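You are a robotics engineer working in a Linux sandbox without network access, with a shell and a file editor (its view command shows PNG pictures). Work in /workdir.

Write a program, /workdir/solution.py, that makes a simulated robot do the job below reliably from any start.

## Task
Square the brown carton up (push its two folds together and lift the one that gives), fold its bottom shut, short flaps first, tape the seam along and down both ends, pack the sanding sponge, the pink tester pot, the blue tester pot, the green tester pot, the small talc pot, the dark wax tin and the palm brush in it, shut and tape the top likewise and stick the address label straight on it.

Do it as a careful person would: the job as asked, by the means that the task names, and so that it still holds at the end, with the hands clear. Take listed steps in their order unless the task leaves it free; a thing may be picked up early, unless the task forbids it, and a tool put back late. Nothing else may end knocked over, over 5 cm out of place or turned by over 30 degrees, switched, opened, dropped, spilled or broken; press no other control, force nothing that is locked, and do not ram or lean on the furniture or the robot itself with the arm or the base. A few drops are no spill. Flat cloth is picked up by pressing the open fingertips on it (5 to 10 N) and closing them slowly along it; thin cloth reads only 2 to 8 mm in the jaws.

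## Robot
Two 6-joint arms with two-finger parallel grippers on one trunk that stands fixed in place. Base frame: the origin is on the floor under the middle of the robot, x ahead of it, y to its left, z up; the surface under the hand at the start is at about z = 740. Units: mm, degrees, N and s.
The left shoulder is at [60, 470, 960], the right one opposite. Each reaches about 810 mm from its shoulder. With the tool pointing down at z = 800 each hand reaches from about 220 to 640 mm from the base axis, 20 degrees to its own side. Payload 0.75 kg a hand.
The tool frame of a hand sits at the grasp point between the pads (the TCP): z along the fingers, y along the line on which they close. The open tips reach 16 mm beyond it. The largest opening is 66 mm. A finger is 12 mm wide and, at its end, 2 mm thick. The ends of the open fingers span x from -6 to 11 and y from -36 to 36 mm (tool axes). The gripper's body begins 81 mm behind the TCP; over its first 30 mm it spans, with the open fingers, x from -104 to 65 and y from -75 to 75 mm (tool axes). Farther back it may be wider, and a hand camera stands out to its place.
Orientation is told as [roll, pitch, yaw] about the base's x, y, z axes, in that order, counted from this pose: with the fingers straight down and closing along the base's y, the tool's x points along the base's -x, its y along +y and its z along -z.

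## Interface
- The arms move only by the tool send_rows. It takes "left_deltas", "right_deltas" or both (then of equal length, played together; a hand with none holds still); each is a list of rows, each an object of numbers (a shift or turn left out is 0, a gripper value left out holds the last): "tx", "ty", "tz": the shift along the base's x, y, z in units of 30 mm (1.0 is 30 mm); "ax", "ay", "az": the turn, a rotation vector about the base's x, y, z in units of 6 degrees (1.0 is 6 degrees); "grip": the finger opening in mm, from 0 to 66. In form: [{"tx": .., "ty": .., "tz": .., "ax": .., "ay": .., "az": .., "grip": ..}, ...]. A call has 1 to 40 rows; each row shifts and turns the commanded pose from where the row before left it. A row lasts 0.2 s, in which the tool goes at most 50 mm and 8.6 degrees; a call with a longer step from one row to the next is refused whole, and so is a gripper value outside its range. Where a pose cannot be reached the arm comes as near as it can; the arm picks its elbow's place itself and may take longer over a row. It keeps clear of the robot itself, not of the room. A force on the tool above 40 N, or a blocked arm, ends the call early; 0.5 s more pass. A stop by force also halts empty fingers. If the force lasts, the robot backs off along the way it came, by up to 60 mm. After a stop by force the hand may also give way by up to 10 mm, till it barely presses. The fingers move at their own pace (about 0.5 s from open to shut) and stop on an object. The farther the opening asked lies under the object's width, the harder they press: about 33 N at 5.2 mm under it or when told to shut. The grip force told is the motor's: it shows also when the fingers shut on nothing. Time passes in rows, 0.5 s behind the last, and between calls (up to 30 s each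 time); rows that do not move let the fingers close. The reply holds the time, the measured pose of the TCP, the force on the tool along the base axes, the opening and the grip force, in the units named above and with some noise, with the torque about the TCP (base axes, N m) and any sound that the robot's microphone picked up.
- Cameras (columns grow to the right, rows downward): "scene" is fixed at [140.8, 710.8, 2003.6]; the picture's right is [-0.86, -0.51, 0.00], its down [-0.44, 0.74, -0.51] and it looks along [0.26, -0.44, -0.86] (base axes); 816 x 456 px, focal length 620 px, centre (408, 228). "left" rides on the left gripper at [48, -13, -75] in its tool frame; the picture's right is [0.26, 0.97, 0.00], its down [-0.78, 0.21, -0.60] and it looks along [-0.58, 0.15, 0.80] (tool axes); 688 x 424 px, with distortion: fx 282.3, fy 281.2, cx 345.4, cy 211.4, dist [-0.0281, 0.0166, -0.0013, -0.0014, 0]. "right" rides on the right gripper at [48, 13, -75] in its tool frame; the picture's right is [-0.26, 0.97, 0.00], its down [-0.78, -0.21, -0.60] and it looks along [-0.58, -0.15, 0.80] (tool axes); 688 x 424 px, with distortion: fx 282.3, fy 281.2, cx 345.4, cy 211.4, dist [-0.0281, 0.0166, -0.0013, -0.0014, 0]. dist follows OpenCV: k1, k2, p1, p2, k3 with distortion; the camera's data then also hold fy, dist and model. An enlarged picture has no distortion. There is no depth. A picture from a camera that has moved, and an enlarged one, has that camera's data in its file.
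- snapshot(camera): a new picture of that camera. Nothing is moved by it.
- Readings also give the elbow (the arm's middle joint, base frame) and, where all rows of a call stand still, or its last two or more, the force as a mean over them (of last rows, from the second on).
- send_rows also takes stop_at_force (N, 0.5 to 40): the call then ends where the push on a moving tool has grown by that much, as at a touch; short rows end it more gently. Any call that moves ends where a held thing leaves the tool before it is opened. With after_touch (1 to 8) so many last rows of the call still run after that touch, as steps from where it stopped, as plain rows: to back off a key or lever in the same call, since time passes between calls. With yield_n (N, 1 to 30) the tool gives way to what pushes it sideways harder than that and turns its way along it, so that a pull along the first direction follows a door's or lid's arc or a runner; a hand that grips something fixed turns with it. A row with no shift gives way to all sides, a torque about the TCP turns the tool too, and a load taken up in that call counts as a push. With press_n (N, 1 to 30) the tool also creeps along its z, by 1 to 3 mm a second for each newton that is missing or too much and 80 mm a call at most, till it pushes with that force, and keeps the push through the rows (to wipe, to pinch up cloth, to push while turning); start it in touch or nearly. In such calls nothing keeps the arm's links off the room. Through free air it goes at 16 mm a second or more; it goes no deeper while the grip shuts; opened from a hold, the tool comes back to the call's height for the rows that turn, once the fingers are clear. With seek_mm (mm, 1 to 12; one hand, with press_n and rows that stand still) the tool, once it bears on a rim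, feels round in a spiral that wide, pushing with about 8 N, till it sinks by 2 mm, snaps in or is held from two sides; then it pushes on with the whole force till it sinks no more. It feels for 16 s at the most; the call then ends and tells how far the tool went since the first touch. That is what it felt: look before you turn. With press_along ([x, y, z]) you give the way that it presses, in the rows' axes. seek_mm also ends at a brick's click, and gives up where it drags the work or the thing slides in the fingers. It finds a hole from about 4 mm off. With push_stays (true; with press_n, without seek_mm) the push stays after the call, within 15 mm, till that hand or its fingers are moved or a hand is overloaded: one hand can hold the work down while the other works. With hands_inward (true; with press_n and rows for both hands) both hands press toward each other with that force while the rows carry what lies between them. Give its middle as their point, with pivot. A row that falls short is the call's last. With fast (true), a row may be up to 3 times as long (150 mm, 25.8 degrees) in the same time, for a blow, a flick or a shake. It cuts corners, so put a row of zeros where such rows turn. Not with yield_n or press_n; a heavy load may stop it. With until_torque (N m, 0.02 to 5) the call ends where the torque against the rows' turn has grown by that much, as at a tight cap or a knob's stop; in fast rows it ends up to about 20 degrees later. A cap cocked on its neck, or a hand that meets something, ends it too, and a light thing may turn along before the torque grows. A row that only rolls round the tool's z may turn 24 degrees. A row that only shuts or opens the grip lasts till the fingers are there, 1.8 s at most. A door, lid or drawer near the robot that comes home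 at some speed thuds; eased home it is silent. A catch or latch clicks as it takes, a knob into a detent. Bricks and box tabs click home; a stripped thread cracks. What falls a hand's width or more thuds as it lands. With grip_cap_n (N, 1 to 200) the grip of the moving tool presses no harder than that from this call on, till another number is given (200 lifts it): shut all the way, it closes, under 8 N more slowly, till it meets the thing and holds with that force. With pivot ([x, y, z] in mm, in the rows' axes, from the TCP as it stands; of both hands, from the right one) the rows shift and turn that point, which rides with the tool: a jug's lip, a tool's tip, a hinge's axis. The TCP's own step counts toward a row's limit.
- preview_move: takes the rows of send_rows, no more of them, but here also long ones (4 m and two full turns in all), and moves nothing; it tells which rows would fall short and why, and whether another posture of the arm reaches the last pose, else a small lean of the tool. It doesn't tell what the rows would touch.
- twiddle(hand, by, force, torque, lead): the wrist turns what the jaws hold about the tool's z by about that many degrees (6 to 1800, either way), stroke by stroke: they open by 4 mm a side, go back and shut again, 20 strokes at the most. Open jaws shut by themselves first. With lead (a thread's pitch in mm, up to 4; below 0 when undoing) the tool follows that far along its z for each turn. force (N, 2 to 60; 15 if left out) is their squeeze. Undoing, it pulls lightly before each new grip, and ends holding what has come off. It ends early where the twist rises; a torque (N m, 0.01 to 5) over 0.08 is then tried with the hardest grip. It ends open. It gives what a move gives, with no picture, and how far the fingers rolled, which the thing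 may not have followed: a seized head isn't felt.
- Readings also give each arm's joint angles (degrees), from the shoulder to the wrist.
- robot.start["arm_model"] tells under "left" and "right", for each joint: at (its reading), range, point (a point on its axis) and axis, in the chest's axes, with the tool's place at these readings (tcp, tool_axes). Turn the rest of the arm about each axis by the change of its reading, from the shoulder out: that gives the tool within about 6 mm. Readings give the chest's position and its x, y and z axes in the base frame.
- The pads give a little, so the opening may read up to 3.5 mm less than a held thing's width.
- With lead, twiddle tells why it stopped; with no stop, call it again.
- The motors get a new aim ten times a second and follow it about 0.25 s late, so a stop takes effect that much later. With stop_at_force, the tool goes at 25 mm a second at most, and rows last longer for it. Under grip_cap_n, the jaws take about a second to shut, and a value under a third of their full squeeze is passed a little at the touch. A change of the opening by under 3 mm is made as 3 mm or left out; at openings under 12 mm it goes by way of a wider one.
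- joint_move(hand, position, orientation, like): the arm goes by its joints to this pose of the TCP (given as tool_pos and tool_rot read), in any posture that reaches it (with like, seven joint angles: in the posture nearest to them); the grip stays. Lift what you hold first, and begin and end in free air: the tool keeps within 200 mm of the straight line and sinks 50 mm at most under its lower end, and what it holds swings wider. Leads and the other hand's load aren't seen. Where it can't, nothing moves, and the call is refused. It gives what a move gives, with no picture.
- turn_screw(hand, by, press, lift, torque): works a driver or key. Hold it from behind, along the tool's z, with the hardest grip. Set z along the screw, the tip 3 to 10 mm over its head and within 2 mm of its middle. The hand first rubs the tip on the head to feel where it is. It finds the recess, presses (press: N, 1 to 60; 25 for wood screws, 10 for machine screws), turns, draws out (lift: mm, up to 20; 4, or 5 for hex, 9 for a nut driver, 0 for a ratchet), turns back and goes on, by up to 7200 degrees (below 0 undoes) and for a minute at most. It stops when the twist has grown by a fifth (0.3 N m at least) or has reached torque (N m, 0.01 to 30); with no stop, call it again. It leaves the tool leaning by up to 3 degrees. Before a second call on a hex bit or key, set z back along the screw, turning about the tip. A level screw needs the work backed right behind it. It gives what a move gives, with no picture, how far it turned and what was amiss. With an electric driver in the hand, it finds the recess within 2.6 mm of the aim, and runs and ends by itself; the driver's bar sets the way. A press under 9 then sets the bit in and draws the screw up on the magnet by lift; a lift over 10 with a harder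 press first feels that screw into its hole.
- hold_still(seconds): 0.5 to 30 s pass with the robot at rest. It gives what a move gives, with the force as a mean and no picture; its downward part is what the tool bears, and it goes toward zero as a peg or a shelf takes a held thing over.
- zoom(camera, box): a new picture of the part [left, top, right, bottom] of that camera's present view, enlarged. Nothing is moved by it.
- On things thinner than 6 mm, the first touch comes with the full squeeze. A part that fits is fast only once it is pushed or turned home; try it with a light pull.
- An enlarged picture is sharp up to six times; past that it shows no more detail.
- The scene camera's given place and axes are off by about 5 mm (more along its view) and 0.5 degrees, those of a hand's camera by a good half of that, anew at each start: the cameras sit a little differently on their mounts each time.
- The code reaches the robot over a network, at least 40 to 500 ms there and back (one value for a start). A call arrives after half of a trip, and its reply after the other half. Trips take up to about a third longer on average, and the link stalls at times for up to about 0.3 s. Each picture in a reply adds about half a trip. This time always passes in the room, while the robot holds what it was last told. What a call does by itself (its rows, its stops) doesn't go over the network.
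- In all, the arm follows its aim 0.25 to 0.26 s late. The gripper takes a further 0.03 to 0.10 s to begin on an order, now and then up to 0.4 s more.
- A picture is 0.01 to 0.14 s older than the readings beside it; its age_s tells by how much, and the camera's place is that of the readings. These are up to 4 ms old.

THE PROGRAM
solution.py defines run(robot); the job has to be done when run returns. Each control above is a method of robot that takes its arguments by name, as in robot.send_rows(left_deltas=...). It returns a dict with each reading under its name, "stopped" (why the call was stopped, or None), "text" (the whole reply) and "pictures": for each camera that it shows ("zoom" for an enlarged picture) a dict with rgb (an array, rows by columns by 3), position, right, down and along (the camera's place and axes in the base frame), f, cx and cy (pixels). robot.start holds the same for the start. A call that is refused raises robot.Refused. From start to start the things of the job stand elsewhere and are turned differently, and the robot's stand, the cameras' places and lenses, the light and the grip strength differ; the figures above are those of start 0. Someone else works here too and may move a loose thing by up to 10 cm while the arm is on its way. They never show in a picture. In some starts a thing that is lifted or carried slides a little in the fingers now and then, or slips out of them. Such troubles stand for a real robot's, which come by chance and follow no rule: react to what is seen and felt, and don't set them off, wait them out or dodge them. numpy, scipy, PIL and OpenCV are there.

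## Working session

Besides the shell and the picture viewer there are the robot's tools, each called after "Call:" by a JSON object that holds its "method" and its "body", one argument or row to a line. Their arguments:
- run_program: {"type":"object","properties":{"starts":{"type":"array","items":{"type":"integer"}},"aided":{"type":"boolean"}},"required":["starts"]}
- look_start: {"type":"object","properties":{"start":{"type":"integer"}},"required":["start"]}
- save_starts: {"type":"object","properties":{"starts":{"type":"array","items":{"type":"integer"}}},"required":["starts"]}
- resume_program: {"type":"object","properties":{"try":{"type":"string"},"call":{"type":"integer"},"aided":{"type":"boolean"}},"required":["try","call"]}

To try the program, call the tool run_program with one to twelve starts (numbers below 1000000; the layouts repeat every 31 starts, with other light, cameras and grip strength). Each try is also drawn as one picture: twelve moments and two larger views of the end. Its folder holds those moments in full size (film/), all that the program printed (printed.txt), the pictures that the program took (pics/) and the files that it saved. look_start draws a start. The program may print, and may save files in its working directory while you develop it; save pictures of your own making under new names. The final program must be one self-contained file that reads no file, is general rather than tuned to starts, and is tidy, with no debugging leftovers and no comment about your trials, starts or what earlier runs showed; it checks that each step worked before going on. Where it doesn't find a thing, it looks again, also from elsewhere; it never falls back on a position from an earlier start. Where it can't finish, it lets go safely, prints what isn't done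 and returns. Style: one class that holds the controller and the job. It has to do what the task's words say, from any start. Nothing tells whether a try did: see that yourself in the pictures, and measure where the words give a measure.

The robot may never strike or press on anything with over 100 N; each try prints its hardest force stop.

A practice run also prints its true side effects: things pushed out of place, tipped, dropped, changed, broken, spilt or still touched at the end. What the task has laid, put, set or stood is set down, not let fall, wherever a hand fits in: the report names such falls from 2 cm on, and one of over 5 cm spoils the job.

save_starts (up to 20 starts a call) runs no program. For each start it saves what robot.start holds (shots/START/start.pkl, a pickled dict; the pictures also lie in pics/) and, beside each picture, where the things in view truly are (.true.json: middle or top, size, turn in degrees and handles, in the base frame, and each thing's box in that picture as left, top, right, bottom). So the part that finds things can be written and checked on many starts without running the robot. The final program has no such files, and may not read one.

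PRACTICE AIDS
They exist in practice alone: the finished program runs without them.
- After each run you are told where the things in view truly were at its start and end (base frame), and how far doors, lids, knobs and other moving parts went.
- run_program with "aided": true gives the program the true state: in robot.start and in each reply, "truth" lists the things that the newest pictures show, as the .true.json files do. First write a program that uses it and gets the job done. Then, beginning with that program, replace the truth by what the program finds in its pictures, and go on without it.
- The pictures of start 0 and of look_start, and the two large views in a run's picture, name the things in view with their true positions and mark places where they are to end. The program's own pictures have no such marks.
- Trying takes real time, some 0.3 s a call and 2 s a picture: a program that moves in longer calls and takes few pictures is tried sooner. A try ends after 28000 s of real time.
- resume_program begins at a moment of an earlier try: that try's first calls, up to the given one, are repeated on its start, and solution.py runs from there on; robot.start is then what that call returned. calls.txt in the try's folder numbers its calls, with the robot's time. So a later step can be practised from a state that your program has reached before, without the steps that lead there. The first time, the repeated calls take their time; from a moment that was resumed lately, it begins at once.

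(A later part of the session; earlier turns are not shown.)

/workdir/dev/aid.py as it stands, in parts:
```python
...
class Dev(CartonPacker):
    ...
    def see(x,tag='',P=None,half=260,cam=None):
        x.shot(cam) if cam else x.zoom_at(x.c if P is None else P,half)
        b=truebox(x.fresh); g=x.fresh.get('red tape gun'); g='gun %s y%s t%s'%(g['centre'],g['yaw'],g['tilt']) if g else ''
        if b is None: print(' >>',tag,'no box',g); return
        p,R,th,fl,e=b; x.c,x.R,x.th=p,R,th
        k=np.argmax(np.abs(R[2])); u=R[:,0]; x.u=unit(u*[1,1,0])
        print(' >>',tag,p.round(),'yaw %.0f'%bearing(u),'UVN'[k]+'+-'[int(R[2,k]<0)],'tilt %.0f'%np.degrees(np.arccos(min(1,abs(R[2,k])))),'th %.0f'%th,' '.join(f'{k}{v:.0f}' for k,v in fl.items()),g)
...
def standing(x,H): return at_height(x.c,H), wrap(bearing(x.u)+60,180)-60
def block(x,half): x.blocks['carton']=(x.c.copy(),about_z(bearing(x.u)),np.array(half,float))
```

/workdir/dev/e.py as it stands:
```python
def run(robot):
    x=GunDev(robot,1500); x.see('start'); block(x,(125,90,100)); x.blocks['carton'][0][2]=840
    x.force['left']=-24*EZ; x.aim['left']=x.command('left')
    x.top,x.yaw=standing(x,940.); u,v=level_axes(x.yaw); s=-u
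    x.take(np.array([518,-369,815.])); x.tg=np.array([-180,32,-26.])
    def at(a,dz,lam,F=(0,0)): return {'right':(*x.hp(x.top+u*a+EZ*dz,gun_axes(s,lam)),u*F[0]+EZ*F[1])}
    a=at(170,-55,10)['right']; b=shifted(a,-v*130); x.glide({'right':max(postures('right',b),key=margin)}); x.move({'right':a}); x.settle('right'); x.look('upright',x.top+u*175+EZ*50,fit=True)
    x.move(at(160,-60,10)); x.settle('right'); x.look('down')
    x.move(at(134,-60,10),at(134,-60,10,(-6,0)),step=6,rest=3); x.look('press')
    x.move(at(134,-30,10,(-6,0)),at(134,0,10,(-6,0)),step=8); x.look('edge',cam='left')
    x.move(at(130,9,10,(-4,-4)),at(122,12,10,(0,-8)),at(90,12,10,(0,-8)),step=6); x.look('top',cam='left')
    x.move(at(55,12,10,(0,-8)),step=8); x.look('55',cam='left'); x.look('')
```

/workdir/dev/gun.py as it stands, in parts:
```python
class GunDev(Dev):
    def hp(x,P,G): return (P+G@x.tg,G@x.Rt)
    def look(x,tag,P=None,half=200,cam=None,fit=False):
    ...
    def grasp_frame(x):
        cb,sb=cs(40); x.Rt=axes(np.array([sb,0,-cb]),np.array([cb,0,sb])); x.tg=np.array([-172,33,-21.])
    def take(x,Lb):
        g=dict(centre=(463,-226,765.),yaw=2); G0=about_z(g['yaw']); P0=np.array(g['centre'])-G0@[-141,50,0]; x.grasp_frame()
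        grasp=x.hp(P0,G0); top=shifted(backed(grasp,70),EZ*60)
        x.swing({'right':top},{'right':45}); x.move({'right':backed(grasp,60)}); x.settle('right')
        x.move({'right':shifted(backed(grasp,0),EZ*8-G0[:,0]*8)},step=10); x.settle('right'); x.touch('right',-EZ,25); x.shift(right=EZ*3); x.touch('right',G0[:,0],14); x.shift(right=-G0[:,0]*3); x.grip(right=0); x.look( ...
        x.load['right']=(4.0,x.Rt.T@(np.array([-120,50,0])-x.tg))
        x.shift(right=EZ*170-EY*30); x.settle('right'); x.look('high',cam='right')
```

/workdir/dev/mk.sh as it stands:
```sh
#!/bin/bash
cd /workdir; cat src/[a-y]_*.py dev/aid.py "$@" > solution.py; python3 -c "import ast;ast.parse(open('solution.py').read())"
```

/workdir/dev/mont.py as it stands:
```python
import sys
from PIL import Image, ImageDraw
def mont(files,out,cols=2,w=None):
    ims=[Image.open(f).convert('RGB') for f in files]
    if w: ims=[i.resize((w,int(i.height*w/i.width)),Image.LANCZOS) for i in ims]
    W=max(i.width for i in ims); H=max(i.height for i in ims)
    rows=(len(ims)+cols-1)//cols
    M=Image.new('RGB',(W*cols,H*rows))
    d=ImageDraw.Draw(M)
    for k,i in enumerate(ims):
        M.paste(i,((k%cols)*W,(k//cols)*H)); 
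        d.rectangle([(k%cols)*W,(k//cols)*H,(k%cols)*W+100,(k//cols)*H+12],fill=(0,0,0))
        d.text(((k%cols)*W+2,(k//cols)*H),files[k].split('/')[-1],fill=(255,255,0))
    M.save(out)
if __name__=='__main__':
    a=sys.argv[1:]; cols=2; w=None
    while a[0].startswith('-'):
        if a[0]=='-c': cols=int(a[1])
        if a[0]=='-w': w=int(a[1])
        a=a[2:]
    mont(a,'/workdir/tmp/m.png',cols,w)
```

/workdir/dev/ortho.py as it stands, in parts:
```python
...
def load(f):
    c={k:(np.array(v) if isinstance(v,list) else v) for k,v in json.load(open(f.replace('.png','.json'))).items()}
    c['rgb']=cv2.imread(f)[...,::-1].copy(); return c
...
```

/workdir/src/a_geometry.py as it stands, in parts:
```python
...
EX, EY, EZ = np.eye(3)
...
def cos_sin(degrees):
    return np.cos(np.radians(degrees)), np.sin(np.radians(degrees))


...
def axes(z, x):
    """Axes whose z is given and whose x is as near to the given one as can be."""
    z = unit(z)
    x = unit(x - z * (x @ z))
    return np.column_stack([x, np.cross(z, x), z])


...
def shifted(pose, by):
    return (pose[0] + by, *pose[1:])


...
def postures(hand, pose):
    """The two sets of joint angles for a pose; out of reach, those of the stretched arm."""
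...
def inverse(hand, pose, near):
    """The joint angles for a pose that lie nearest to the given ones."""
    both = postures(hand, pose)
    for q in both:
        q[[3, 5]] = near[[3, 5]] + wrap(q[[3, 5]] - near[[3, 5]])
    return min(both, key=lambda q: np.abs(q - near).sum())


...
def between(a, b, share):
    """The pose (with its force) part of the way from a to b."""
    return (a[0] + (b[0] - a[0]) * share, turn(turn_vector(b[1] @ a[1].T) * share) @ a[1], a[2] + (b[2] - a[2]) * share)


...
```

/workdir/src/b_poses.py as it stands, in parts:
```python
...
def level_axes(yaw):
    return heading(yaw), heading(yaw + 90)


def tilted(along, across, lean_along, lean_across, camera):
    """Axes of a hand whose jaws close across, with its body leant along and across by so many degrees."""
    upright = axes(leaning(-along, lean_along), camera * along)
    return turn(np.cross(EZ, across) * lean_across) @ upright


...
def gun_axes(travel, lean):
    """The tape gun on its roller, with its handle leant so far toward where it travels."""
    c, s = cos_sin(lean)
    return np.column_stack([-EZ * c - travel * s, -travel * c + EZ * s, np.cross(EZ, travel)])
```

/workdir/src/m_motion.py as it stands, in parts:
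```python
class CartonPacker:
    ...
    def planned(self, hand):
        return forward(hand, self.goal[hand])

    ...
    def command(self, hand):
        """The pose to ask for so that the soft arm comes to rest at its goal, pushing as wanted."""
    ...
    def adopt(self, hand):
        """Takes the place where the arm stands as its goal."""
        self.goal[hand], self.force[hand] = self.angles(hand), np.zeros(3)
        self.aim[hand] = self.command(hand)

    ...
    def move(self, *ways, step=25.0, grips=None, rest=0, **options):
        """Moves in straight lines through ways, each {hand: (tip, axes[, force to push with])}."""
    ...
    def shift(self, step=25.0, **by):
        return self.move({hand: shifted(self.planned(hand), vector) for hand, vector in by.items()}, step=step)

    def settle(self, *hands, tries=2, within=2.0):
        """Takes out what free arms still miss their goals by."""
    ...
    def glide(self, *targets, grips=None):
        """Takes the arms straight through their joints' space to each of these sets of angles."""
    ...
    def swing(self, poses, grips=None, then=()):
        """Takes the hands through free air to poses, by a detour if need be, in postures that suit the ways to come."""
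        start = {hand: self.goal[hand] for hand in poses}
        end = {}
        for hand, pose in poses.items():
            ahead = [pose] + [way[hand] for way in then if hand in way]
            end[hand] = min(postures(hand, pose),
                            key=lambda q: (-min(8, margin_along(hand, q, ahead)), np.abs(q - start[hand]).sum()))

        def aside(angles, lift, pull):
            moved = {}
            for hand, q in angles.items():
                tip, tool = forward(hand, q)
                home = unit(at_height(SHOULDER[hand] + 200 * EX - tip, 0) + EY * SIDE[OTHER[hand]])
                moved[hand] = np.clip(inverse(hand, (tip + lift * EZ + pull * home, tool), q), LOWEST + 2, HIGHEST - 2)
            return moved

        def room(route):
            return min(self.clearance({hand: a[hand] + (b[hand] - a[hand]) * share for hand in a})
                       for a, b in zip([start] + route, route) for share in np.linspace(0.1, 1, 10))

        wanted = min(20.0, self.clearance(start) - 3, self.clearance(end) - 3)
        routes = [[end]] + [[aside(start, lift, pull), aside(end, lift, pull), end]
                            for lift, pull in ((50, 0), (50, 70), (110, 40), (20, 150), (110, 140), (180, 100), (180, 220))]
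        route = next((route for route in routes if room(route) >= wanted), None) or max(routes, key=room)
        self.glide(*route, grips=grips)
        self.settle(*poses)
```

Call:
{"method": "resume_program", "body": {
  "try": "042_start9",
  "call": 120,
  "aided": true
}}

```text
start 9: the program ran to its end; ended at 242 s after 38 calls; force stops 0; side effects: kit gun is still touched; kit carton back bottom is still touched; picture: runs/046_start9/film.png
truly, at the start (base frame, mm): brown carton middle [427.0, 141.0, 742.0], turned -87.0 degrees; sanding sponge middle [427.0, 377.0, 752.0], turned 69.0 degrees; brown carton inside top [377.0, 139.0, 828.0], turned -87.0 degrees; pink tester pot middle [332.0, 340.0, 762.0], turned -96.0 degrees; blue tester pot middle [435.0, 478.0, 762.0], turned 137.0 degrees; green tester pot middle [331.0, 558.0, 762.0], turned 155.0 degrees; small talc pot middle [517.0, 519.0, 762.0], turned -69.0 degrees; dark wax tin middle [302.0, 414.0, 753.0], turned -56.0 degrees; palm brush middle [270.0, 278.0, 761.0], turned 70.0 degrees; address label middle [518.0, -369.0, 815.0], turned -87.0 degrees; brown carton back bottom flap middle [337.0, -34.0, 752.0], turned to 0.0 degrees (shut 90.0, open 0.0); brown carton front bottom flap middle [328.0, 136.0, 742.0], turned to 0.0 degrees (shut 90.0, open 0.0); brown carton left bottom flap middle [330.0, 171.0, 749.0], turned to 0.0 degrees (shut 90.0, open 0.0); brown carton back wall middle [436.0, -28.0, 752.0], turned to 178.0 degrees (shut 90.0, open 0.0); brown carton left wall middle [425.0, 176.0, 749.0], turned to 2.0 degrees (shut 90.0, open 0.0); brown carton back top flap middle [534.0, -23.0, 752.0], turned to 0.0 degrees (shut 90.0, open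 0.0)
truly, at the end (base frame, mm): brown carton middle [385.0, -58.0, 881.0], turned -31.0 degrees; sanding sponge middle [429.0, 385.0, 752.0], turned 67.0 degrees; brown carton inside top [430.0, 16.0, 931.0], turned -31.0 degrees; pink tester pot middle [332.0, 340.0, 762.0], turned -96.0 degrees; blue tester pot middle [435.0, 478.0, 762.0], turned 137.0 degrees; green tester pot middle [331.0, 558.0, 762.0], turned 155.0 degrees; small talc pot middle [517.0, 519.0, 762.0], turned -69.0 degrees; dark wax tin middle [302.0, 414.0, 753.0], turned -56.0 degrees; palm brush middle [270.0, 278.0, 761.0], turned 70.0 degrees; address label middle [518.0, -369.0, 815.0], turned -87.0 degrees; brown carton left bottom flap middle [364.0, 54.0, 931.0], turned to 92.7 degrees (shut 90.0, open 0.0); brown carton front bottom flap middle [407.0, -21.0, 937.0], turned to 90.3 degrees (shut 90.0, open 0.0); red tape gun middle [501.0, -45.0, 1091.0], turned 67.0 degrees; brown carton back bottom flap middle [466.0, 63.0, 969.0], turned to 41.2 degrees (shut 90.0, open 0.0); brown carton left wall middle [328.0, 78.0, 881.0], turned to 87.8 degrees (shut 90.0, open 0.0); brown carton right bottom flap middle [501.0, -25.0, 933.0], turned to 90.4 degrees (shut 90.0, open 0.0)
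truly, parts that move: brown carton back bottom flap turns from 90 (shut) to 0 (open) degrees: 0 at the start, 0 to 87.7 on the way, 41.2 at the end; brown carton front bottom flap turns from 90 (shut) to 0 (open) degrees: 0 at the start, 0 to 90.5 on the way, 90.3 at the end; brown carton left bottom flap turns from 90 (shut) to 0 (open) degrees: 0 at the start, 0 to 100.6 on the way, 92.7 at the end; brown carton back wall turns from 90 (shut) to 0 (open) degrees: 178 at the start, 92.2 to 178 on the way, 92.3 at the end; brown carton left wall turns from 90 (shut) to 0 (open) degrees: 2 at the start, 2 to 87.8 on the way, 87.8 at the end; brown carton back top flap turns from 90 (shut) to 0 (open) degrees: 0 at the start, 0 to 0 on the way, 0 at the end; brown carton right bottom flap turns from 90 (shut) to 0 (open) degrees: 90.8 at the start, 90.2 to 92.7 on the way, 90.4 at the end
 >> start [425.   4. 881.] yaw -31 V- tilt 0 th 88 fb90 bb88 lb93 rb91 
gripped t 211.0 roller [ 290.9 -151.2 -172.4] err [-2.6 -5.  -2.1] F [ 1.4  4.8 -3.3] c [-132.8   54.    -0.5] 3.0 0 [425.   3. 881.] {'fb': 90, 'bb': 87} []
high t 215.3 roller [ 309.7 -173.     5.6] err [ 0.7 -0.2  3.4] F [-3.2 -5.5 -2. ] c [-126.8   55.7    2.3] 2.0 3 [425.   3. 881.] {'fb': 89, 'bb': 86} []
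  !! stopped 225.8 stopped in row 4 (right hand): the arm was blocked; the commanded pose is now the measured one
upright t 228.6 roller [128.4  29.3  -8.6] err [0. 0. 0.] F [ 6.  11.4  7.6] c [-141.2   36.     8.2] 157.0 83 [434.  18. 880.] {'fb': 90, 'bb': 45} []
  fit [-186.6   46.   -24.3] [ 0.4  0.  -0.9]
down t 231.0 roller [125.2  19.8 -14.9] err [0. 0. 0.] F [4.5 5.7 2.3] c [-142.6   48.6   -0.3] 122.0 94 [437.  23. 879.] {'fb': 90, 'bb': 39} []
press t 234.5 roller [ 91.4  26.6 -14. ] err [-20.2   7.8  44.6] F [ 3.8  3.6 20.5] c [-143.    48.9    0.3] 121.0 94 [439.  26. 879.] {'fb': 90, 'bb': 38} []
edge t 236.9 roller [97.9  5.8  6.2] err [-37.8   6.9   6.2] F [ -5.9 -12.7  -6.2] c [-140.1   56.4    0.3] 70.0 92 [433.  15. 880.] {'fb': 88, 'bb': 41} []
top t 239.8 roller [93.1 -4.3  4.3] err [ 2.6 -0.2 -8.2] F [ 5.4  9.3 10.9] c [-139.9   56.7    1. ] 47.0 91 [432.  15. 880.] {'fb': 90, 'bb': 41} []
55 t 241.7 roller [57.5 -3.4  4.6] err [ 3.  -0.  -7.9] F [ 5.2  9.6 11.1] c [-138.5   57.8    1.6] 66.0 90 [432.  15. 880.] {'fb': 90, 'bb': 41} []
 t 241.7 roller [57.5 -3.4  4.6] err [ 3.  -0.  -7.9] F [ 5.2  9.6 11.1] c [-138.5   57.8    1.6] 67.0 90 [432.  15. 880.] {'fb': 90, 'bb': 41} []
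```

```bash
cd /workdir && python3 - <<'E'
s=open('dev/e.py').read()
s=s.replace("b=shifted(a,-v*130); x.glide({'right':max(postures('right',b),key=margin)}); x.move({'right':a})","b=shifted(a,-v*130+EZ*30); x.move({'right':b},{'right':a}); print(x.goal['right'])")
open('dev/e.py','w').write(s)
E
dev/mk.sh dev/gun.py dev/e.py; grep -n snapshot runs/046_start9/calls.txt | tail -8; cat > tmp/r3.py <<'E'
exec(open('tmp/r.py').read().split('def ev')[0])
cb,sb=cos_sin(40); Rt=axes(np.array([sb,0,-cb]),np.array([cb,0,sb])); tg=np.array([-180,32,-26.])
u,v=level_axes(-31); T=np.array([425,4,940.])
A=(np.array([600,-299,935.])+tg,Rt,0); G=gun_axes(-u,10); B=(T+u*170-EZ*25-v*130+G@tg,G@Rt,0)
for q in postures('right',A):
    print()
    for k in np.linspace(0,1,6):
        p=between(A,B,k); q=inverse('right',p,q); print(q,p[0]-p[1]@Rt.T@tg)
E
python3 tmp/r3.py
```

```text
44:44 87.9 s snapshot
73:73 136.8 s snapshot
121:121 189.1 s snapshot
137:137 211.1 s snapshot
141:141 215.4 s snapshot
153:153 237.1 s snapshot
155:155 239.9 s snapshot
157:157 241.8 s snapshot

[ 43.   1. 127. -54.  32. -95.] [ 600. -299.  935.]
[  37.    1.  115.  -25.   37. -103.] [ 602. -333.  928.]
[ 33.   2. 105.  -5.  43. -99.] [ 585. -342.  911.]
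[ 29.   4.  97.  10.  47. -88.] [ 556. -321.  896.]
[ 26.   5.  91.  22.  47. -72.] [ 526. -269.  895.]
[ 26.   6.  88.  29.  43. -52.] [ 504. -195.  915.]

[ 43.   1. 127. 126. -32.  85.] [ 600. -299.  935.]
[ 37.   1. 115. 155. -37.  77.] [ 602. -333.  928.]
[ 33.   2. 105. 175. -43.  81.] [ 585. -342.  911.]
[ 29.   4.  97. 190. -47.  92.] [ 556. -321.  896.]
[ 26.   5.  91. 202. -47. 108.] [ 526. -269.  895.]
[ 26.   6.  88. 209. -43. 128.] [ 504. -195.  915.]
```

```bash
cd /workdir && python3 - <<'E'
s=open('dev/e.py').read()
s=s.replace("x.take(np.array([518,-369,815.])); x.tg=np.array([-180,32,-26.])","x.grasp_frame(); x.tg=np.array([-180,32,-26.]); x.load['right']=(4.0,x.Rt.T@(np.array([-120,50,0])-x.tg)); x.adopt('right'); print(x.goal['right'])")
s=s.replace("x.move({'right':b},{'right':a})","(x.glide({'right':postures('right',x.planned('right'))[0]}) if x.goal['right'][4]<0 else 0); x.move({'right':b},{'right':a})")
open('dev/e.py','w').write(s)
E
dev/mk.sh dev/gun.py dev/e.py
```

```text
(no output)
```

Call:
{"method": "resume_program", "body": {
  "try": "046_start9",
  "call": 141,
  "aided": true
}}

```text
start 9: the program ran to its end; ended at 243 s after 20 calls; force stops 0; side effects: kit carton back bottom is still touched; kit carton front bottom is still touched; kit gun is still touched; picture: runs/047_start9/film.png
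truly, at the start (base frame, mm): brown carton middle [427.0, 141.0, 742.0], turned -87.0 degrees; sanding sponge middle [427.0, 377.0, 752.0], turned 69.0 degrees; brown carton inside top [377.0, 139.0, 828.0], turned -87.0 degrees; pink tester pot middle [332.0, 340.0, 762.0], turned -96.0 degrees; blue tester pot middle [435.0, 478.0, 762.0], turned 137.0 degrees; green tester pot middle [331.0, 558.0, 762.0], turned 155.0 degrees; small talc pot middle [517.0, 519.0, 762.0], turned -69.0 degrees; dark wax tin middle [302.0, 414.0, 753.0], turned -56.0 degrees; palm brush middle [270.0, 278.0, 761.0], turned 70.0 degrees; address label middle [518.0, -369.0, 815.0], turned -87.0 degrees; brown carton back bottom flap middle [337.0, -34.0, 752.0], turned to 0.0 degrees (shut 90.0, open 0.0); brown carton front bottom flap middle [328.0, 136.0, 742.0], turned to 0.0 degrees (shut 90.0, open 0.0); brown carton left bottom flap middle [330.0, 171.0, 749.0], turned to 0.0 degrees (shut 90.0, open 0.0); brown carton back wall middle [436.0, -28.0, 752.0], turned to 178.0 degrees (shut 90.0, open 0.0); brown carton left wall middle [425.0, 176.0, 749.0], turned to 2.0 degrees (shut 90.0, open 0.0); brown carton back top flap middle [534.0, -23.0, 752.0], turned to 0.0 degrees (shut 90.0, open 0.0)
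truly, at the end (base frame, mm): brown carton middle [346.0, -68.0, 880.0], turned -36.0 degrees; sanding sponge middle [429.0, 385.0, 752.0], turned 67.0 degrees; brown carton inside top [397.0, 2.0, 930.0], turned -36.0 degrees; pink tester pot middle [332.0, 340.0, 762.0], turned -96.0 degrees; blue tester pot middle [435.0, 478.0, 762.0], turned 137.0 degrees; green tester pot middle [331.0, 558.0, 762.0], turned 155.0 degrees; small talc pot middle [517.0, 519.0, 762.0], turned -69.0 degrees; dark wax tin middle [302.0, 414.0, 753.0], turned -56.0 degrees; palm brush middle [270.0, 278.0, 761.0], turned 70.0 degrees; address label middle [518.0, -369.0, 815.0], turned -87.0 degrees; brown carton left bottom flap middle [333.0, 51.0, 931.0], turned to 92.6 degrees (shut 90.0, open 0.0); brown carton back bottom flap middle [419.0, 40.0, 943.0], turned to 82.0 degrees (shut 90.0, open 0.0); brown carton front bottom flap middle [371.0, -34.0, 940.0], turned to 85.5 degrees (shut 90.0, open 0.0); red tape gun middle [521.0, -57.0, 1094.0], turned -22.0 degrees; brown carton left wall middle [297.0, 75.0, 881.0], turned to 91.6 degrees (shut 90.0, open 0.0); brown carton right bottom flap middle [458.0, -45.0, 933.0], turned to 90.1 degrees (shut 90.0, open 0.0)
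truly, parts that move: brown carton back bottom flap turns from 90 (shut) to 0 (open) degrees: 0 at the start, 0 to 87.7 on the way, 82 at the end; brown carton front bottom flap turns from 90 (shut) to 0 (open) degrees: 0 at the start, 0 to 90.4 on the way, 85.5 at the end; brown carton left bottom flap turns from 90 (shut) to 0 (open) degrees: 0 at the start, 0 to 92.9 on the way, 92.6 at the end; brown carton back wall turns from 90 (shut) to 0 (open) degrees: 178 at the start, 92.2 to 178 on the way, 92.3 at the end; brown carton left wall turns from 90 (shut) to 0 (open) degrees: 2 at the start, 2 to 91.6 on the way, 91.6 at the end; brown carton back top flap turns from 90 (shut) to 0 (open) degrees: 0 at the start, 0 to 0 on the way, 0 at the end; brown carton right bottom flap turns from 90 (shut) to 0 (open) degrees: 90.8 at the start, 90.1 to 91 on the way, 90.1 at the end; brown carton left top flap turns from 90 (shut) to 0 (open) degrees: -0 at the start, -0 to -0 on the way, -0 at the end
 >> start [425.   3. 881.] yaw -31 V- tilt 0 th 88 fb89 bb86 lb93 gun [472.0, -253.0, 948.0] y2.0 t3
[ 39.3  -1.9 126.7 131.  -31.   74.7]
  !! stopped 222.3 stopped in row 29 (right hand): the arm was blocked; the commanded pose is now the measured one
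[  33.6   30.    57.1 -161.4  -44.9  142.8]
upright t 229.1 roller [170.    1.  -57.7] err [ 1.4  1.8 -2.8] F [3.1 7.3 0. ] c [-142.4   56.    -3.8] -46.0 89 [400.  -0. 880.] {'fb': 87, 'bb': 83} []
  fit [-178.9   26.   -21.7] [ 0.6 -0.  -0.8]
down t 231.9 roller [161.1  -0.4 -60.1] err [ 0.4 -0.6 -0.1] F [ 2.3  2.8 -8.9] c [-141.5   50.2    0.3] -36.0 90 [400.  -0. 880.] {'fb': 86, 'bb': 83} []
press t 234.8 roller [124.    6.8 -53.6] err [-16.1   4.8   6.3] F [ 9.5 17.7 -1.7] c [-140.    52.    -3.1] -7.0 95 [400.  -0. 880.] {'fb': 86, 'bb': 82} []
edge t 237.3 roller [110.4   9.8  15.9] err [-27.2   4.8  16.3] F [ -3.8 -13.2 -10.6] c [-139.7   52.1   -3.5] -1.0 96 [400.  -0. 880.] {'fb': 86, 'bb': 82} []
top t 240.1 roller [115.1  -8.1   3.5] err [17.5 -2.5 -9.7] F [ 9.1 19.4  3.4] c [-139.8   51.8   -4.2] -20.0 93 [400.  -0. 880.] {'fb': 86, 'bb': 82} []
  !! limit right [  47.1   20.6   60.4 -176.2  -47.8  162.3]
55 t 242.1 roller [95.  -9.9  4.8] err [28.3 -4.4 -8.7] F [ 9.1 17.9  3.8] c [-139.7   53.7   -4.4] -22.0 93 [396.   3. 880.] {'fb': 86, 'bb': 82} []
 t 242.1 roller [95.  -9.9  4.8] err [28.3 -4.4 -8.7] F [ 9.1 17.9  3.8] c [-140.9   53.1   -3.9] -22.0 93 [395.   3. 880.] {'fb': 86, 'bb': 82} []
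```

```bash
cd /workdir && python3 - <<'E'
s=open('src/m_motion.py').read()
a=s.index("        end = {}\n        for hand, pose in poses.items():"); b=s.index("        def aside(")
s=s[:a]+"        end = {hand: postures(hand, pose)[0] for hand, pose in poses.items()}\n\n"+s[b:]
open('src/m_motion.py','w').write(s)
s=open('dev/e.py').read()
s=s.replace("x.grasp_frame(); x.tg=np.array([-180,32,-26.]); x.load['right']=(4.0,x.Rt.T@(np.array([-120,50,0])-x.tg)); x.adopt('right')","x.take(0); x.tg=np.array([-180,30,-24.])")
s=s.replace("(x.glide({'right':postures('right',x.planned('right'))[0]}) if x.goal['right'][4]<0 else 0); ","")
open('dev/e.py','w').write(s)
E
dev/mk.sh dev/gun.py dev/e.py; python3 dev/mont.py -c 3 -w 520 $(ls runs/047_start9/pics/*.png | tail -6)
```

```text
(no output)
```

Call:
{"method": "resume_program", "body": {
  "try": "042_start9",
  "call": 120,
  "aided": true
}}

```text
start 9: the program ran to its end; ended at 238 s after 37 calls; force stops 0; side effects: kit carton back bottom is still touched; kit carton front bottom is still touched; kit gun is still touched; picture: runs/048_start9/film.png
truly, at the start (base frame, mm): brown carton middle [427.0, 141.0, 742.0], turned -87.0 degrees; sanding sponge middle [427.0, 377.0, 752.0], turned 69.0 degrees; brown carton inside top [377.0, 139.0, 828.0], turned -87.0 degrees; pink tester pot middle [332.0, 340.0, 762.0], turned -96.0 degrees; blue tester pot middle [435.0, 478.0, 762.0], turned 137.0 degrees; green tester pot middle [331.0, 558.0, 762.0], turned 155.0 degrees; small talc pot middle [517.0, 519.0, 762.0], turned -69.0 degrees; dark wax tin middle [302.0, 414.0, 753.0], turned -56.0 degrees; palm brush middle [270.0, 278.0, 761.0], turned 70.0 degrees; address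 label middle [518.0, -369.0, 815.0], turned -87.0 degrees; brown carton back bottom flap middle [337.0, -34.0, 752.0], turned to 0.0 degrees (shut 90.0, open 0.0); brown carton front bottom flap middle [328.0, 136.0, 742.0], turned to 0.0 degrees (shut 90.0, open 0.0); brown carton left bottom flap middle [330.0, 171.0, 749.0], turned to 0.0 degrees (shut 90.0, open 0.0); brown carton back wall middle [436.0, -28.0, 752.0], turned to 178.0 degrees (shut 90.0, open 0.0); brown carton left wall middle [425.0, 176.0, 749.0], turned to 2.0 degrees (shut 90.0, open 0.0); brown carton back top flap middle [534.0, -23.0, 752.0], turned to 0.0 degrees (shut 90.0, open 0.0)
truly, at the end (base frame, mm): brown carton middle [373.0, -67.0, 881.0], turned -31.0 degrees; sanding sponge middle [429.0, 385.0, 752.0], turned 67.0 degrees; brown carton inside top [418.0, 7.0, 931.0], turned -31.0 degrees; pink tester pot middle [332.0, 340.0, 762.0], turned -96.0 degrees; blue tester pot middle [435.0, 478.0, 762.0], turned 137.0 degrees; green tester pot middle [331.0, 558.0, 762.0], turned 155.0 degrees; small talc pot middle [517.0, 519.0, 762.0], turned -69.0 degrees; dark wax tin middle [302.0, 414.0, 753.0], turned -56.0 degrees; palm brush middle [270.0, 278.0, 761.0], turned 70.0 degrees; address label middle [518.0, -369.0, 815.0], turned -87.0 degrees; brown carton left bottom flap middle [350.0, 48.0, 931.0], turned to 92.6 degrees (shut 90.0, open 0.0); brown carton front bottom flap middle [395.0, -30.0, 939.0], turned to 87.2 degrees (shut 90.0, open 0.0); brown carton back bottom flap middle [440.0, 45.0, 941.0], turned to 84.2 degrees (shut 90.0, open 0.0); red tape gun middle [527.0, -63.0, 1094.0], turned -32.0 degrees; brown carton left wall middle [313.0, 70.0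, 881.0], turned to 89.9 degrees (shut 90.0, open 0.0); brown carton back wall middle [462.0, 82.0, 881.0], turned to 90.1 degrees (shut 90.0, open 0.0)
truly, parts that move: brown carton back bottom flap turns from 90 (shut) to 0 (open) degrees: 0 at the start, 0 to 87.7 on the way, 84.2 at the end; brown carton front bottom flap turns from 90 (shut) to 0 (open) degrees: 0 at the start, 0 to 90.4 on the way, 87.2 at the end; brown carton left bottom flap turns from 90 (shut) to 0 (open) degrees: 0 at the start, 0 to 92.9 on the way, 92.6 at the end; brown carton back wall turns from 90 (shut) to 0 (open) degrees: 178 at the start, 88.3 to 178 on the way, 90.1 at the end; brown carton left wall turns from 90 (shut) to 0 (open) degrees: 2 at the start, 2 to 91.7 on the way, 89.9 at the end; brown carton back top flap turns from 90 (shut) to 0 (open) degrees: 0 at the start, 0 to 0 on the way, 0 at the end; brown carton right bottom flap turns from 90 (shut) to 0 (open) degrees: 90.8 at the start, 90.8 to 91 on the way, 91 at the end
 >> start [425.   4. 881.] yaw -31 V- tilt 0 th 88 fb90 bb88 lb93 rb91 
gripped t 214.1 roller [ 289.3 -144.3 -175.2] err [-2.  -5.1 -2.9] F [ 0.9  5.5 -0.2] c [-129.2   45.8    4.5] 3.0 0 [425.   3. 881.] {'fb': 90, 'bb': 87} []
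high t 218.0 roller [ 307.2 -166.8    0.3] err [-0.2 -0.2  1.8] F [-2.3 -6.7 -1.9] c [-132.4   42.3   -3.6] 0.0 4 [425.   3. 881.] {'fb': 89, 'bb': 86} []
[  40.2    0.   126.5  -52.    30.5 -101.8]
[ 33.8  29.6  57.9  18.6  44.5 -37.3]
upright t 224.9 roller [168.9   0.7 -55.3] err [-0.6  0.7 -0.3] F [ -7.2 -13.4  -8. ] c [-141.8   50.2   -3. ] -17.0 92 [425.   3. 881.] {'fb': 88, 'bb': 85} []
  fit [-178.4   29.8  -22.3] [ 0.7 -0.  -0.7]
down t 227.9 roller [159.2   0.9 -64.9] err [-0.1  1.8 -5. ] F [ 8.8 18.9 -0.3] c [-141.6   49.2   -0.4] -31.0 90 [425.   3. 881.] {'fb': 88, 'bb': 85} []
press t 230.8 roller [140.    3.7 -57.5] err [-2.7  3.   2.3] F [ 9.7 11.8 -3.7] c [-141.1   49.6    0. ] -27.0 90 [425.   3. 881.] {'fb': 88, 'bb': 85} []
edge t 233.2 roller [124.4  10.5  15.3] err [-16.5   4.8  15.7] F [ -3.1 -15.   -9.7] c [-141.4   45.7   -1.6] -18.0 92 [420.   6. 881.] {'fb': 87, 'bb': 85} []
top t 236.1 roller [127.8  -7.7   3.3] err [26.2 -2.1 -9.9] F [11.6 19.9  4.5] c [-140.8   50.4    0.5] -36.0 89 [420.   6. 881.] {'fb': 87, 'bb': 84} []
55 t 238.0 roller [107.   -9.7   4.6] err [35.7 -3.7 -9.1] F [11.  18.   4.4] c [-140.3   53.8   -0.1] -32.0 90 [417.   8. 881.] {'fb': 87, 'bb': 84} []
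 t 238.0 roller [107.   -9.7   4.6] err [35.7 -3.7 -9.1] F [11.  18.   4.4] c [-140.3   53.8   -0.1] -32.0 90 [417.   8. 881.] {'fb': 87, 'bb': 84} []
```

```bash
cd /workdir && python3 dev/mont.py -c 3 -w 600 $(ls runs/048_start9/pics/*.png | tail -6)
```

```text
(no output)
```

View /workdir/tmp/m.png

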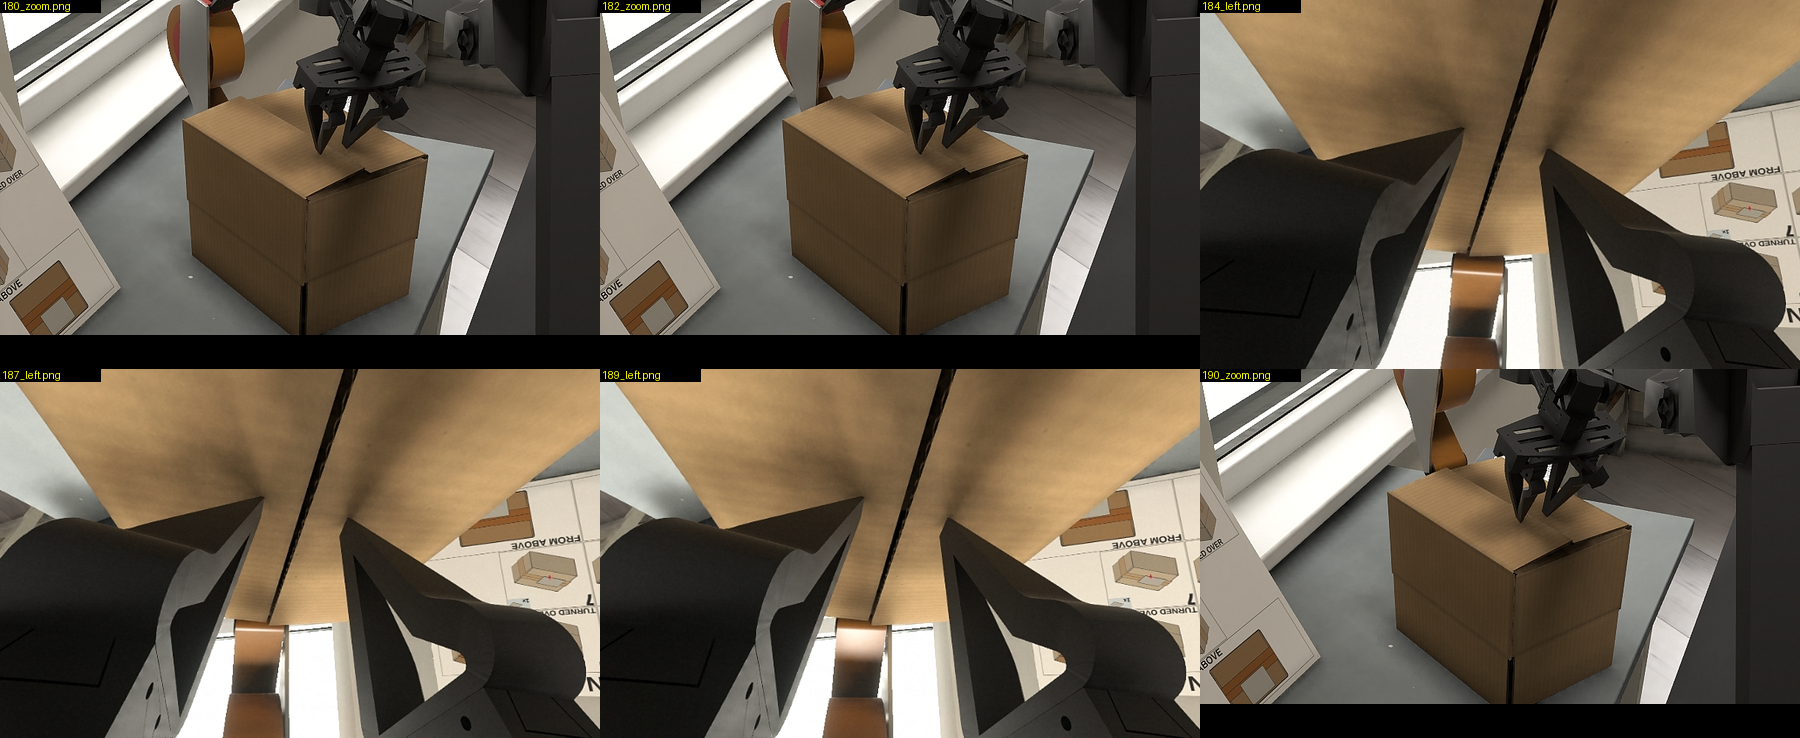

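```bash
cd /workdir && tail -12 runs/048_start9/calls.txt | tr '\n' ';'; cat > dev/e.py <<'E'
def run(robot):
    x=GunDev(robot,1500); x.see('start')
    x.force['left']=-24*EZ; x.aim['left']=x.command('left')
    x.top,x.yaw=standing(x,940.); u,v=level_axes(x.yaw); s=-u
    x.grasp_frame(); x.tg=np.array([-178.4,29.8,-22.3]); x.load['right']=(4.0,x.Rt.T@(np.array([-120,50,0])-x.tg)); x.adopt('right')
    def at(a,dz,lam,F=(0,0)): return {'right':(*x.hp(x.top+u*a+EZ*dz,gun_axes(s,lam)),u*F[0]+EZ*F[1])}
    x.look('fit',x.top+u*175+EZ*50,fit=True); x.adopt('right')
    x.move(at(134,-30,10,(-4,0)),at(134,0,10,(-4,0)),at(130,24,10,(-2,0)),at(112,26,10),step=8); x.look('edge',cam='left')
    x.move(at(110,14,10,(0,-12)),at(85,12,10,(-3,-12)),step=6,rest=2); x.look('top',cam='left')
    x.move(at(50,12,10,(-3,-12)),step=8,rest=2); x.look('50',cam='left'); x.look('')
    L=(x.top+58*v-30*u,tilted(-u,v,20,35,1))
    x.move({'left':x.planned('left')}); x.shift(left=EZ*25); x.move({'left':shifted(L,EZ*20)},grips={'left':0}); x.look('free')
    x.move({'left':L},{'left':(*L,-EZ*15)},step=6,rest=2); x.look('side')
    for a,lam in ((0,15),(-60,22),(-118,32)):
        x.move(at(a,12,lam,(-3,-12)),step=8,rest=2); x.look(a)
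    x.move(at(-130,8,40,(2,-6)),at(-134,-4,45,(5,-2)),at(-134,-30,50,(6,-2)),step=5,rest=2); x.look('corner')
    x.move(at(-134,-64,50,(6,-2)),step=5,rest=2); x.look('down')
    for a,dz,lam,F in ((-134,-64,35,(6,0)),(-138,-64,20,(6,0)),(-142,-64,5,(6,0)),(-150,-75,0,(3,0)),(-175,-80,0,(0,0)),(-200,-40,10,(0,0))):
        x.move(at(a,dz,lam,F),step=5,rest=2); x.look((a,dz,lam),x.top-u*130-EZ*30,120); print(x.reading['text'][-150:] if 'sound' in x.reading['text'] or 'hear' in x.reading['text'] else '')
    x.move({'left':x.planned('left')}); x.shift(left=EZ*120+v*100,right=EZ*60-v*100); x.look('end')
E
dev/mk.sh dev/gun.py dev/e.py
```

```text
146 227.0 s send_rows;147 227.9 s send_rows;148 228.0 s zoom;149 230.8 s send_rows;150 230.9 s zoom;151 233.2 s send_rows;152 233.4 s snapshot;153 236.1 s send_rows;154 236.2 s snapshot;155 238.0 s send_rows;156 238.1 s snapshot;157 238.3 s zoom;
```

Call:
{"method": "resume_program", "body": {
  "try": "048_start9",
  "call": 150,
  "aided": true
}}

```text
start 9: the program ran to its end; ended at 291 s after 41 calls; force stops 0; side effects: none; picture: runs/049_start9/film.png
truly, at the start (base frame, mm): brown carton middle [427.0, 141.0, 742.0], turned -87.0 degrees; sanding sponge middle [427.0, 377.0, 752.0], turned 69.0 degrees; brown carton inside top [377.0, 139.0, 828.0], turned -87.0 degrees; pink tester pot middle [332.0, 340.0, 762.0], turned -96.0 degrees; blue tester pot middle [435.0, 478.0, 762.0], turned 137.0 degrees; green tester pot middle [331.0, 558.0, 762.0], turned 155.0 degrees; small talc pot middle [517.0, 519.0, 762.0], turned -69.0 degrees; dark wax tin middle [302.0, 414.0, 753.0], turned -56.0 degrees; palm brush middle [270.0, 278.0, 761.0], turned 70.0 degrees; address label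 middle [518.0, -369.0, 815.0], turned -87.0 degrees; brown carton back bottom flap middle [337.0, -34.0, 752.0], turned to 0.0 degrees (shut 90.0, open 0.0); brown carton front bottom flap middle [328.0, 136.0, 742.0], turned to 0.0 degrees (shut 90.0, open 0.0); brown carton left bottom flap middle [330.0, 171.0, 749.0], turned to 0.0 degrees (shut 90.0, open 0.0); brown carton back wall middle [436.0, -28.0, 752.0], turned to 178.0 degrees (shut 90.0, open 0.0); brown carton left wall middle [425.0, 176.0, 749.0], turned to 2.0 degrees (shut 90.0, open 0.0); brown carton back top flap middle [534.0, -23.0, 752.0], turned to 0.0 degrees (shut 90.0, open 0.0)
truly, at the end (base frame, mm): brown carton middle [385.0, -77.0, 881.0], turned -30.0 degrees; sanding sponge middle [429.0, 385.0, 752.0], turned 67.0 degrees; brown carton inside top [429.0, -2.0, 931.0], turned -30.0 degrees; pink tester pot middle [332.0, 340.0, 762.0], turned -96.0 degrees; blue tester pot middle [435.0, 478.0, 762.0], turned 137.0 degrees; green tester pot middle [331.0, 558.0, 762.0], turned 155.0 degrees; small talc pot middle [517.0, 519.0, 762.0], turned -69.0 degrees; dark wax tin middle [302.0, 414.0, 753.0], turned -56.0 degrees; palm brush middle [270.0, 278.0, 761.0], turned 70.0 degrees; address label middle [518.0, -369.0, 815.0], turned -87.0 degrees; brown carton back bottom flap middle [461.0, 40.0, 964.0], turned to 51.8 degrees (shut 90.0, open 0.0); brown carton back wall middle [478.0, 69.0, 881.0], turned to 92.3 degrees (shut 90.0, open 0.0); brown carton left bottom flap middle [363.0, 35.0, 931.0], turned to 92.6 degrees (shut 90.0, open 0.0); brown carton front bottom flap middle [402.0, -47.0, 963.0], turned to 53.3 degrees (shut 90.0, open 0.0); brown carton right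 bottom flap middle [500.0, -42.0, 933.0], turned to 90.1 degrees (shut 90.0, open 0.0); brown carton left wall middle [327.0, 58.0, 881.0], turned to 87.7 degrees (shut 90.0, open 0.0)
truly, parts that move: brown carton back bottom flap turns from 90 (shut) to 0 (open) degrees: 0 at the start, 0 to 87.7 on the way, 51.8 at the end; brown carton front bottom flap turns from 90 (shut) to 0 (open) degrees: 0 at the start, 0 to 90.4 on the way, 53.3 at the end; brown carton left bottom flap turns from 90 (shut) to 0 (open) degrees: 0 at the start, 0 to 92.9 on the way, 92.6 at the end; brown carton back wall turns from 90 (shut) to 0 (open) degrees: 178 at the start, 92.2 to 178 on the way, 92.3 at the end; brown carton left wall turns from 90 (shut) to 0 (open) degrees: 2 at the start, 2 to 87.8 on the way, 87.7 at the end; brown carton back top flap turns from 90 (shut) to 0 (open) degrees: 0 at the start, 0 to 0 on the way, 0 at the end; brown carton right bottom flap turns from 90 (shut) to 0 (open) degrees: 90.8 at the start, 90.1 to 91 on the way, 90.1 at the end; brown carton left top flap turns from 90 (shut) to 0 (open) degrees: -0 at the start, -0 to -0 on the way, -0 at the end
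 >> start [425.   3. 881.] yaw -31 V- tilt 0 th 88 fb87 bb84 lb93 rb90 
fit t 231.4 roller [ 98.7  16.6 -70.3] err [0. 0. 0.] F [ 4.5 15.6  2. ] [425.   3. 881.] {'fb': 87, 'bb': 84} []
edge t 236.6 roller [113.   -2.3  32. ] err [ 0.9 -3.   6.1] F [ 7.4 17.6  7.6] [425.   3. 881.] {'fb': 86, 'bb': 83} []
top t 239.6 roller [ 68.2  -8.1 -11.1] err [-14.6   1.6 -24.6] F [ 2.8 10.1  2.3] [425.   3. 881.] {'fb': 86, 'bb': 83} []
50 t 241.9 roller [ 31.5  -8.  -11.1] err [-15.3   1.9 -24.6] F [ 2.6 16.3  5.6] [425.   3. 881.] {'fb': 86, 'bb': 83} []
 t 241.9 roller [ 31.5  -8.  -11.1] err [-15.3   1.9 -24.6] F [ 2.6 16.3  5.6] [425.   3. 881.] {'fb': 86, 'bb': 83} []
free t 247.2 roller [31.7 -7.7 -6.4] err [-14.8   0.4 -19.6] F [ 1.4 10.1  3.7] [429.  -3. 881.] {'fb': 54, 'bb': 52} []
side t 250.0 roller [31.5 -7.9 -6.3] err [-14.9   0.2 -19.5] F [1.9 8.6 3.3] [430.   1. 881.] {'fb': 53, 'bb': 79} []
0 t 253.1 roller [-17.8  -7.3  -9.1] err [-15.3   0.6 -22.1] F [ 0.9 14.8  3.9] [430.   1. 881.] {'fb': 53, 'bb': 80} []
-60 t 256.6 roller [-79.   -9.3  -7. ] err [-17.3  -2.2 -19.7] F [  3.8 -11.7  -4.5] [430.   1. 881.] {'fb': 53, 'bb': 81} []
-118 t 260.2 roller [-136.6  -10.7  -10. ] err [-17.1  -5.3 -22.2] F [  5.8 -13.3  -4.7] [430.   1. 881.] {'fb': 53, 'bb': 82} []
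corner t 265.9 roller [-103.    -3.   -26.6] err [30.9  3.8  2. ] F [-0.1  0.4  2.7] [430.   1. 881.] {'fb': 53, 'bb': 82} []
down t 268.6 roller [-104.2   -0.7  -58.8] err [29.7  4.4  4.2] F [-0.6  1.2  4.3] [430.   1. 881.] {'fb': 53, 'bb': 83} []
(-134, -64, 35) t 271.8 roller [-102.     0.8  -57.2] err [30.4  3.4  5.6] F [-3.9  9.6 -1.6] [430.   1. 881.] {'fb': 53, 'bb': 83} []

(-138, -64, 20) t 274.9 roller [-106.     1.1  -56.9] err [30.2  1.4  6.8] F [-3.5 12.5  0.1] [430.   1. 881.] {'fb': 53, 'bb': 83} []

(-142, -64, 5) t 278.0 roller [-111.3    1.7  -57.9] err [29.6 -1.   6.5] F [-3.  13.8  1.6] [430.   1. 881.] {'fb': 53, 'bb': 84} []

(-150, -75, 0) t 280.0 roller [-136.1    1.7  -67.1] err [14.3 -1.   8.1] F [-1.5 13.   2.6] [430.   1. 881.] {'fb': 53, 'bb': 84} []

(-175, -80, 0) t 282.5 roller [-177.4   -0.8  -72.3] err [-1.3 -3.2  7.8] F [ 0.9 -3.3  0.5] [430.   2. 881.] {'fb': 53, 'bb': 84} []

(-200, -40, 10) t 286.8 roller [-200.6    1.1  -30.5] err [ 0.1 -2.1  9.8] F [  4.6 -10.7  -4.7] [430.   2. 881.] {'fb': 53, 'bb': 84} []

end t 290.8 roller [-199.7  -99.6   27.6] err [ 0.7 -2.5  7.9] F [-3.7 10.   2.6] [432.  -4. 881.] {'fb': 53, 'bb': 52} []
```

View /workdir/runs/049_start9/film.png

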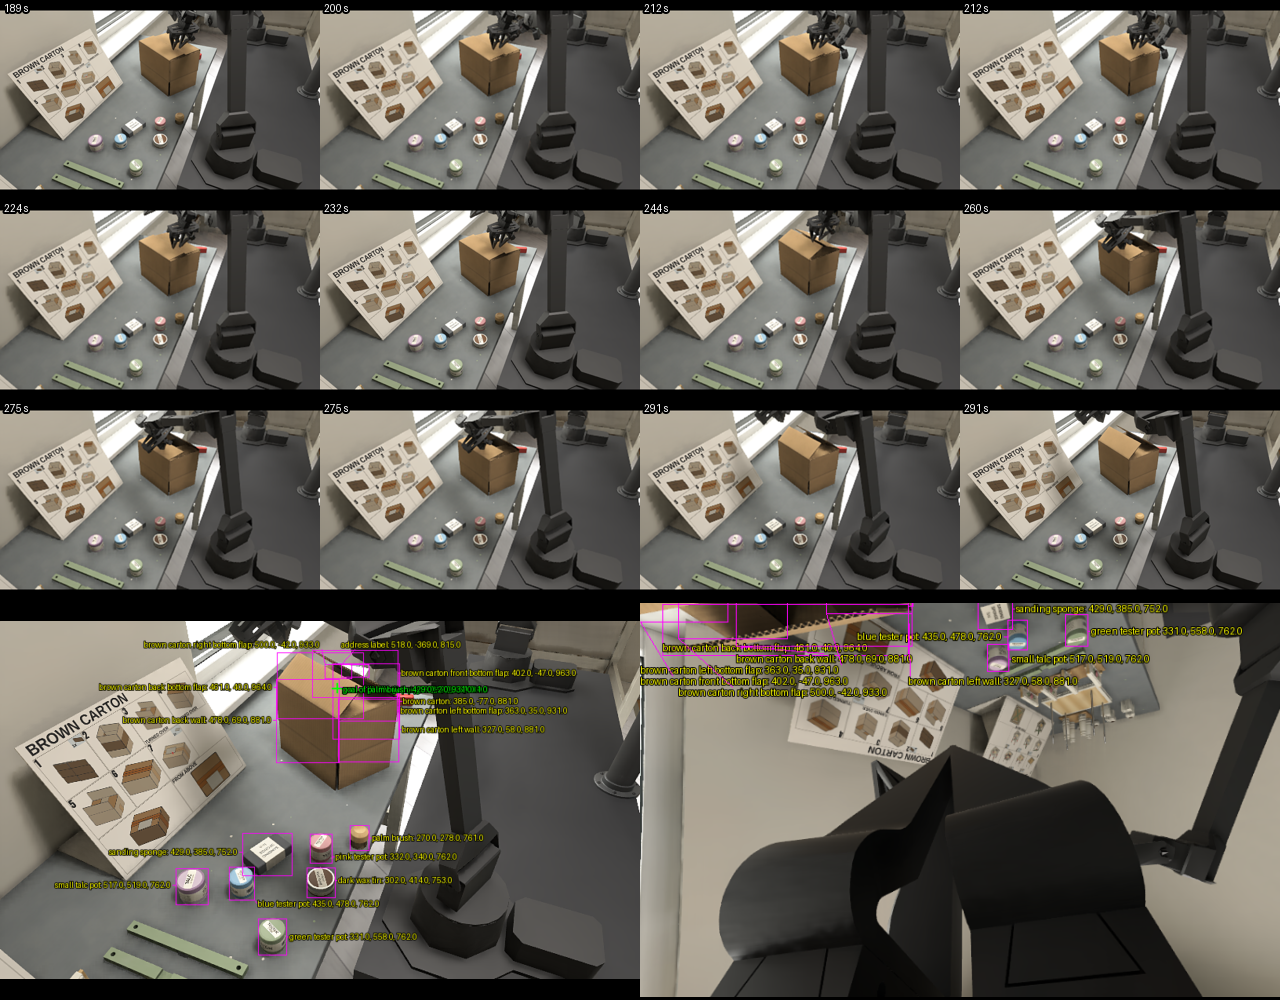

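```bash
cd /workdir && python3 - <<'E'
s=open('dev/e.py').read()
a=s.index("    x.grasp_frame();"); b=s.index("    def at(")
s=s[:a]+"    block(x,(125,90,100)); x.blocks['carton'][0][2]=840; x.take(0); x.tg=np.array([-180,30,-24.])\n"+s[b:]
s=s.replace("    x.look('fit',x.top+u*175+EZ*50,fit=True); x.adopt('right')\n","""    a=at(170,-55,10)['right']; b=shifted(a,-v*130+EZ*30); x.move({'right':b},{'right':a}); x.settle('right'); x.look('upright',x.top+u*175+EZ*50,fit=True)
    x.move(at(160,-62,10)); x.settle('right'); x.move(at(134,-62,10),at(134,-62,10,(-5,0)),step=6,rest=3); x.look('press')
""")
open('dev/e.py','w').write(s)
E
dev/mk.sh dev/gun.py dev/e.py
```

```text
(no output)
```

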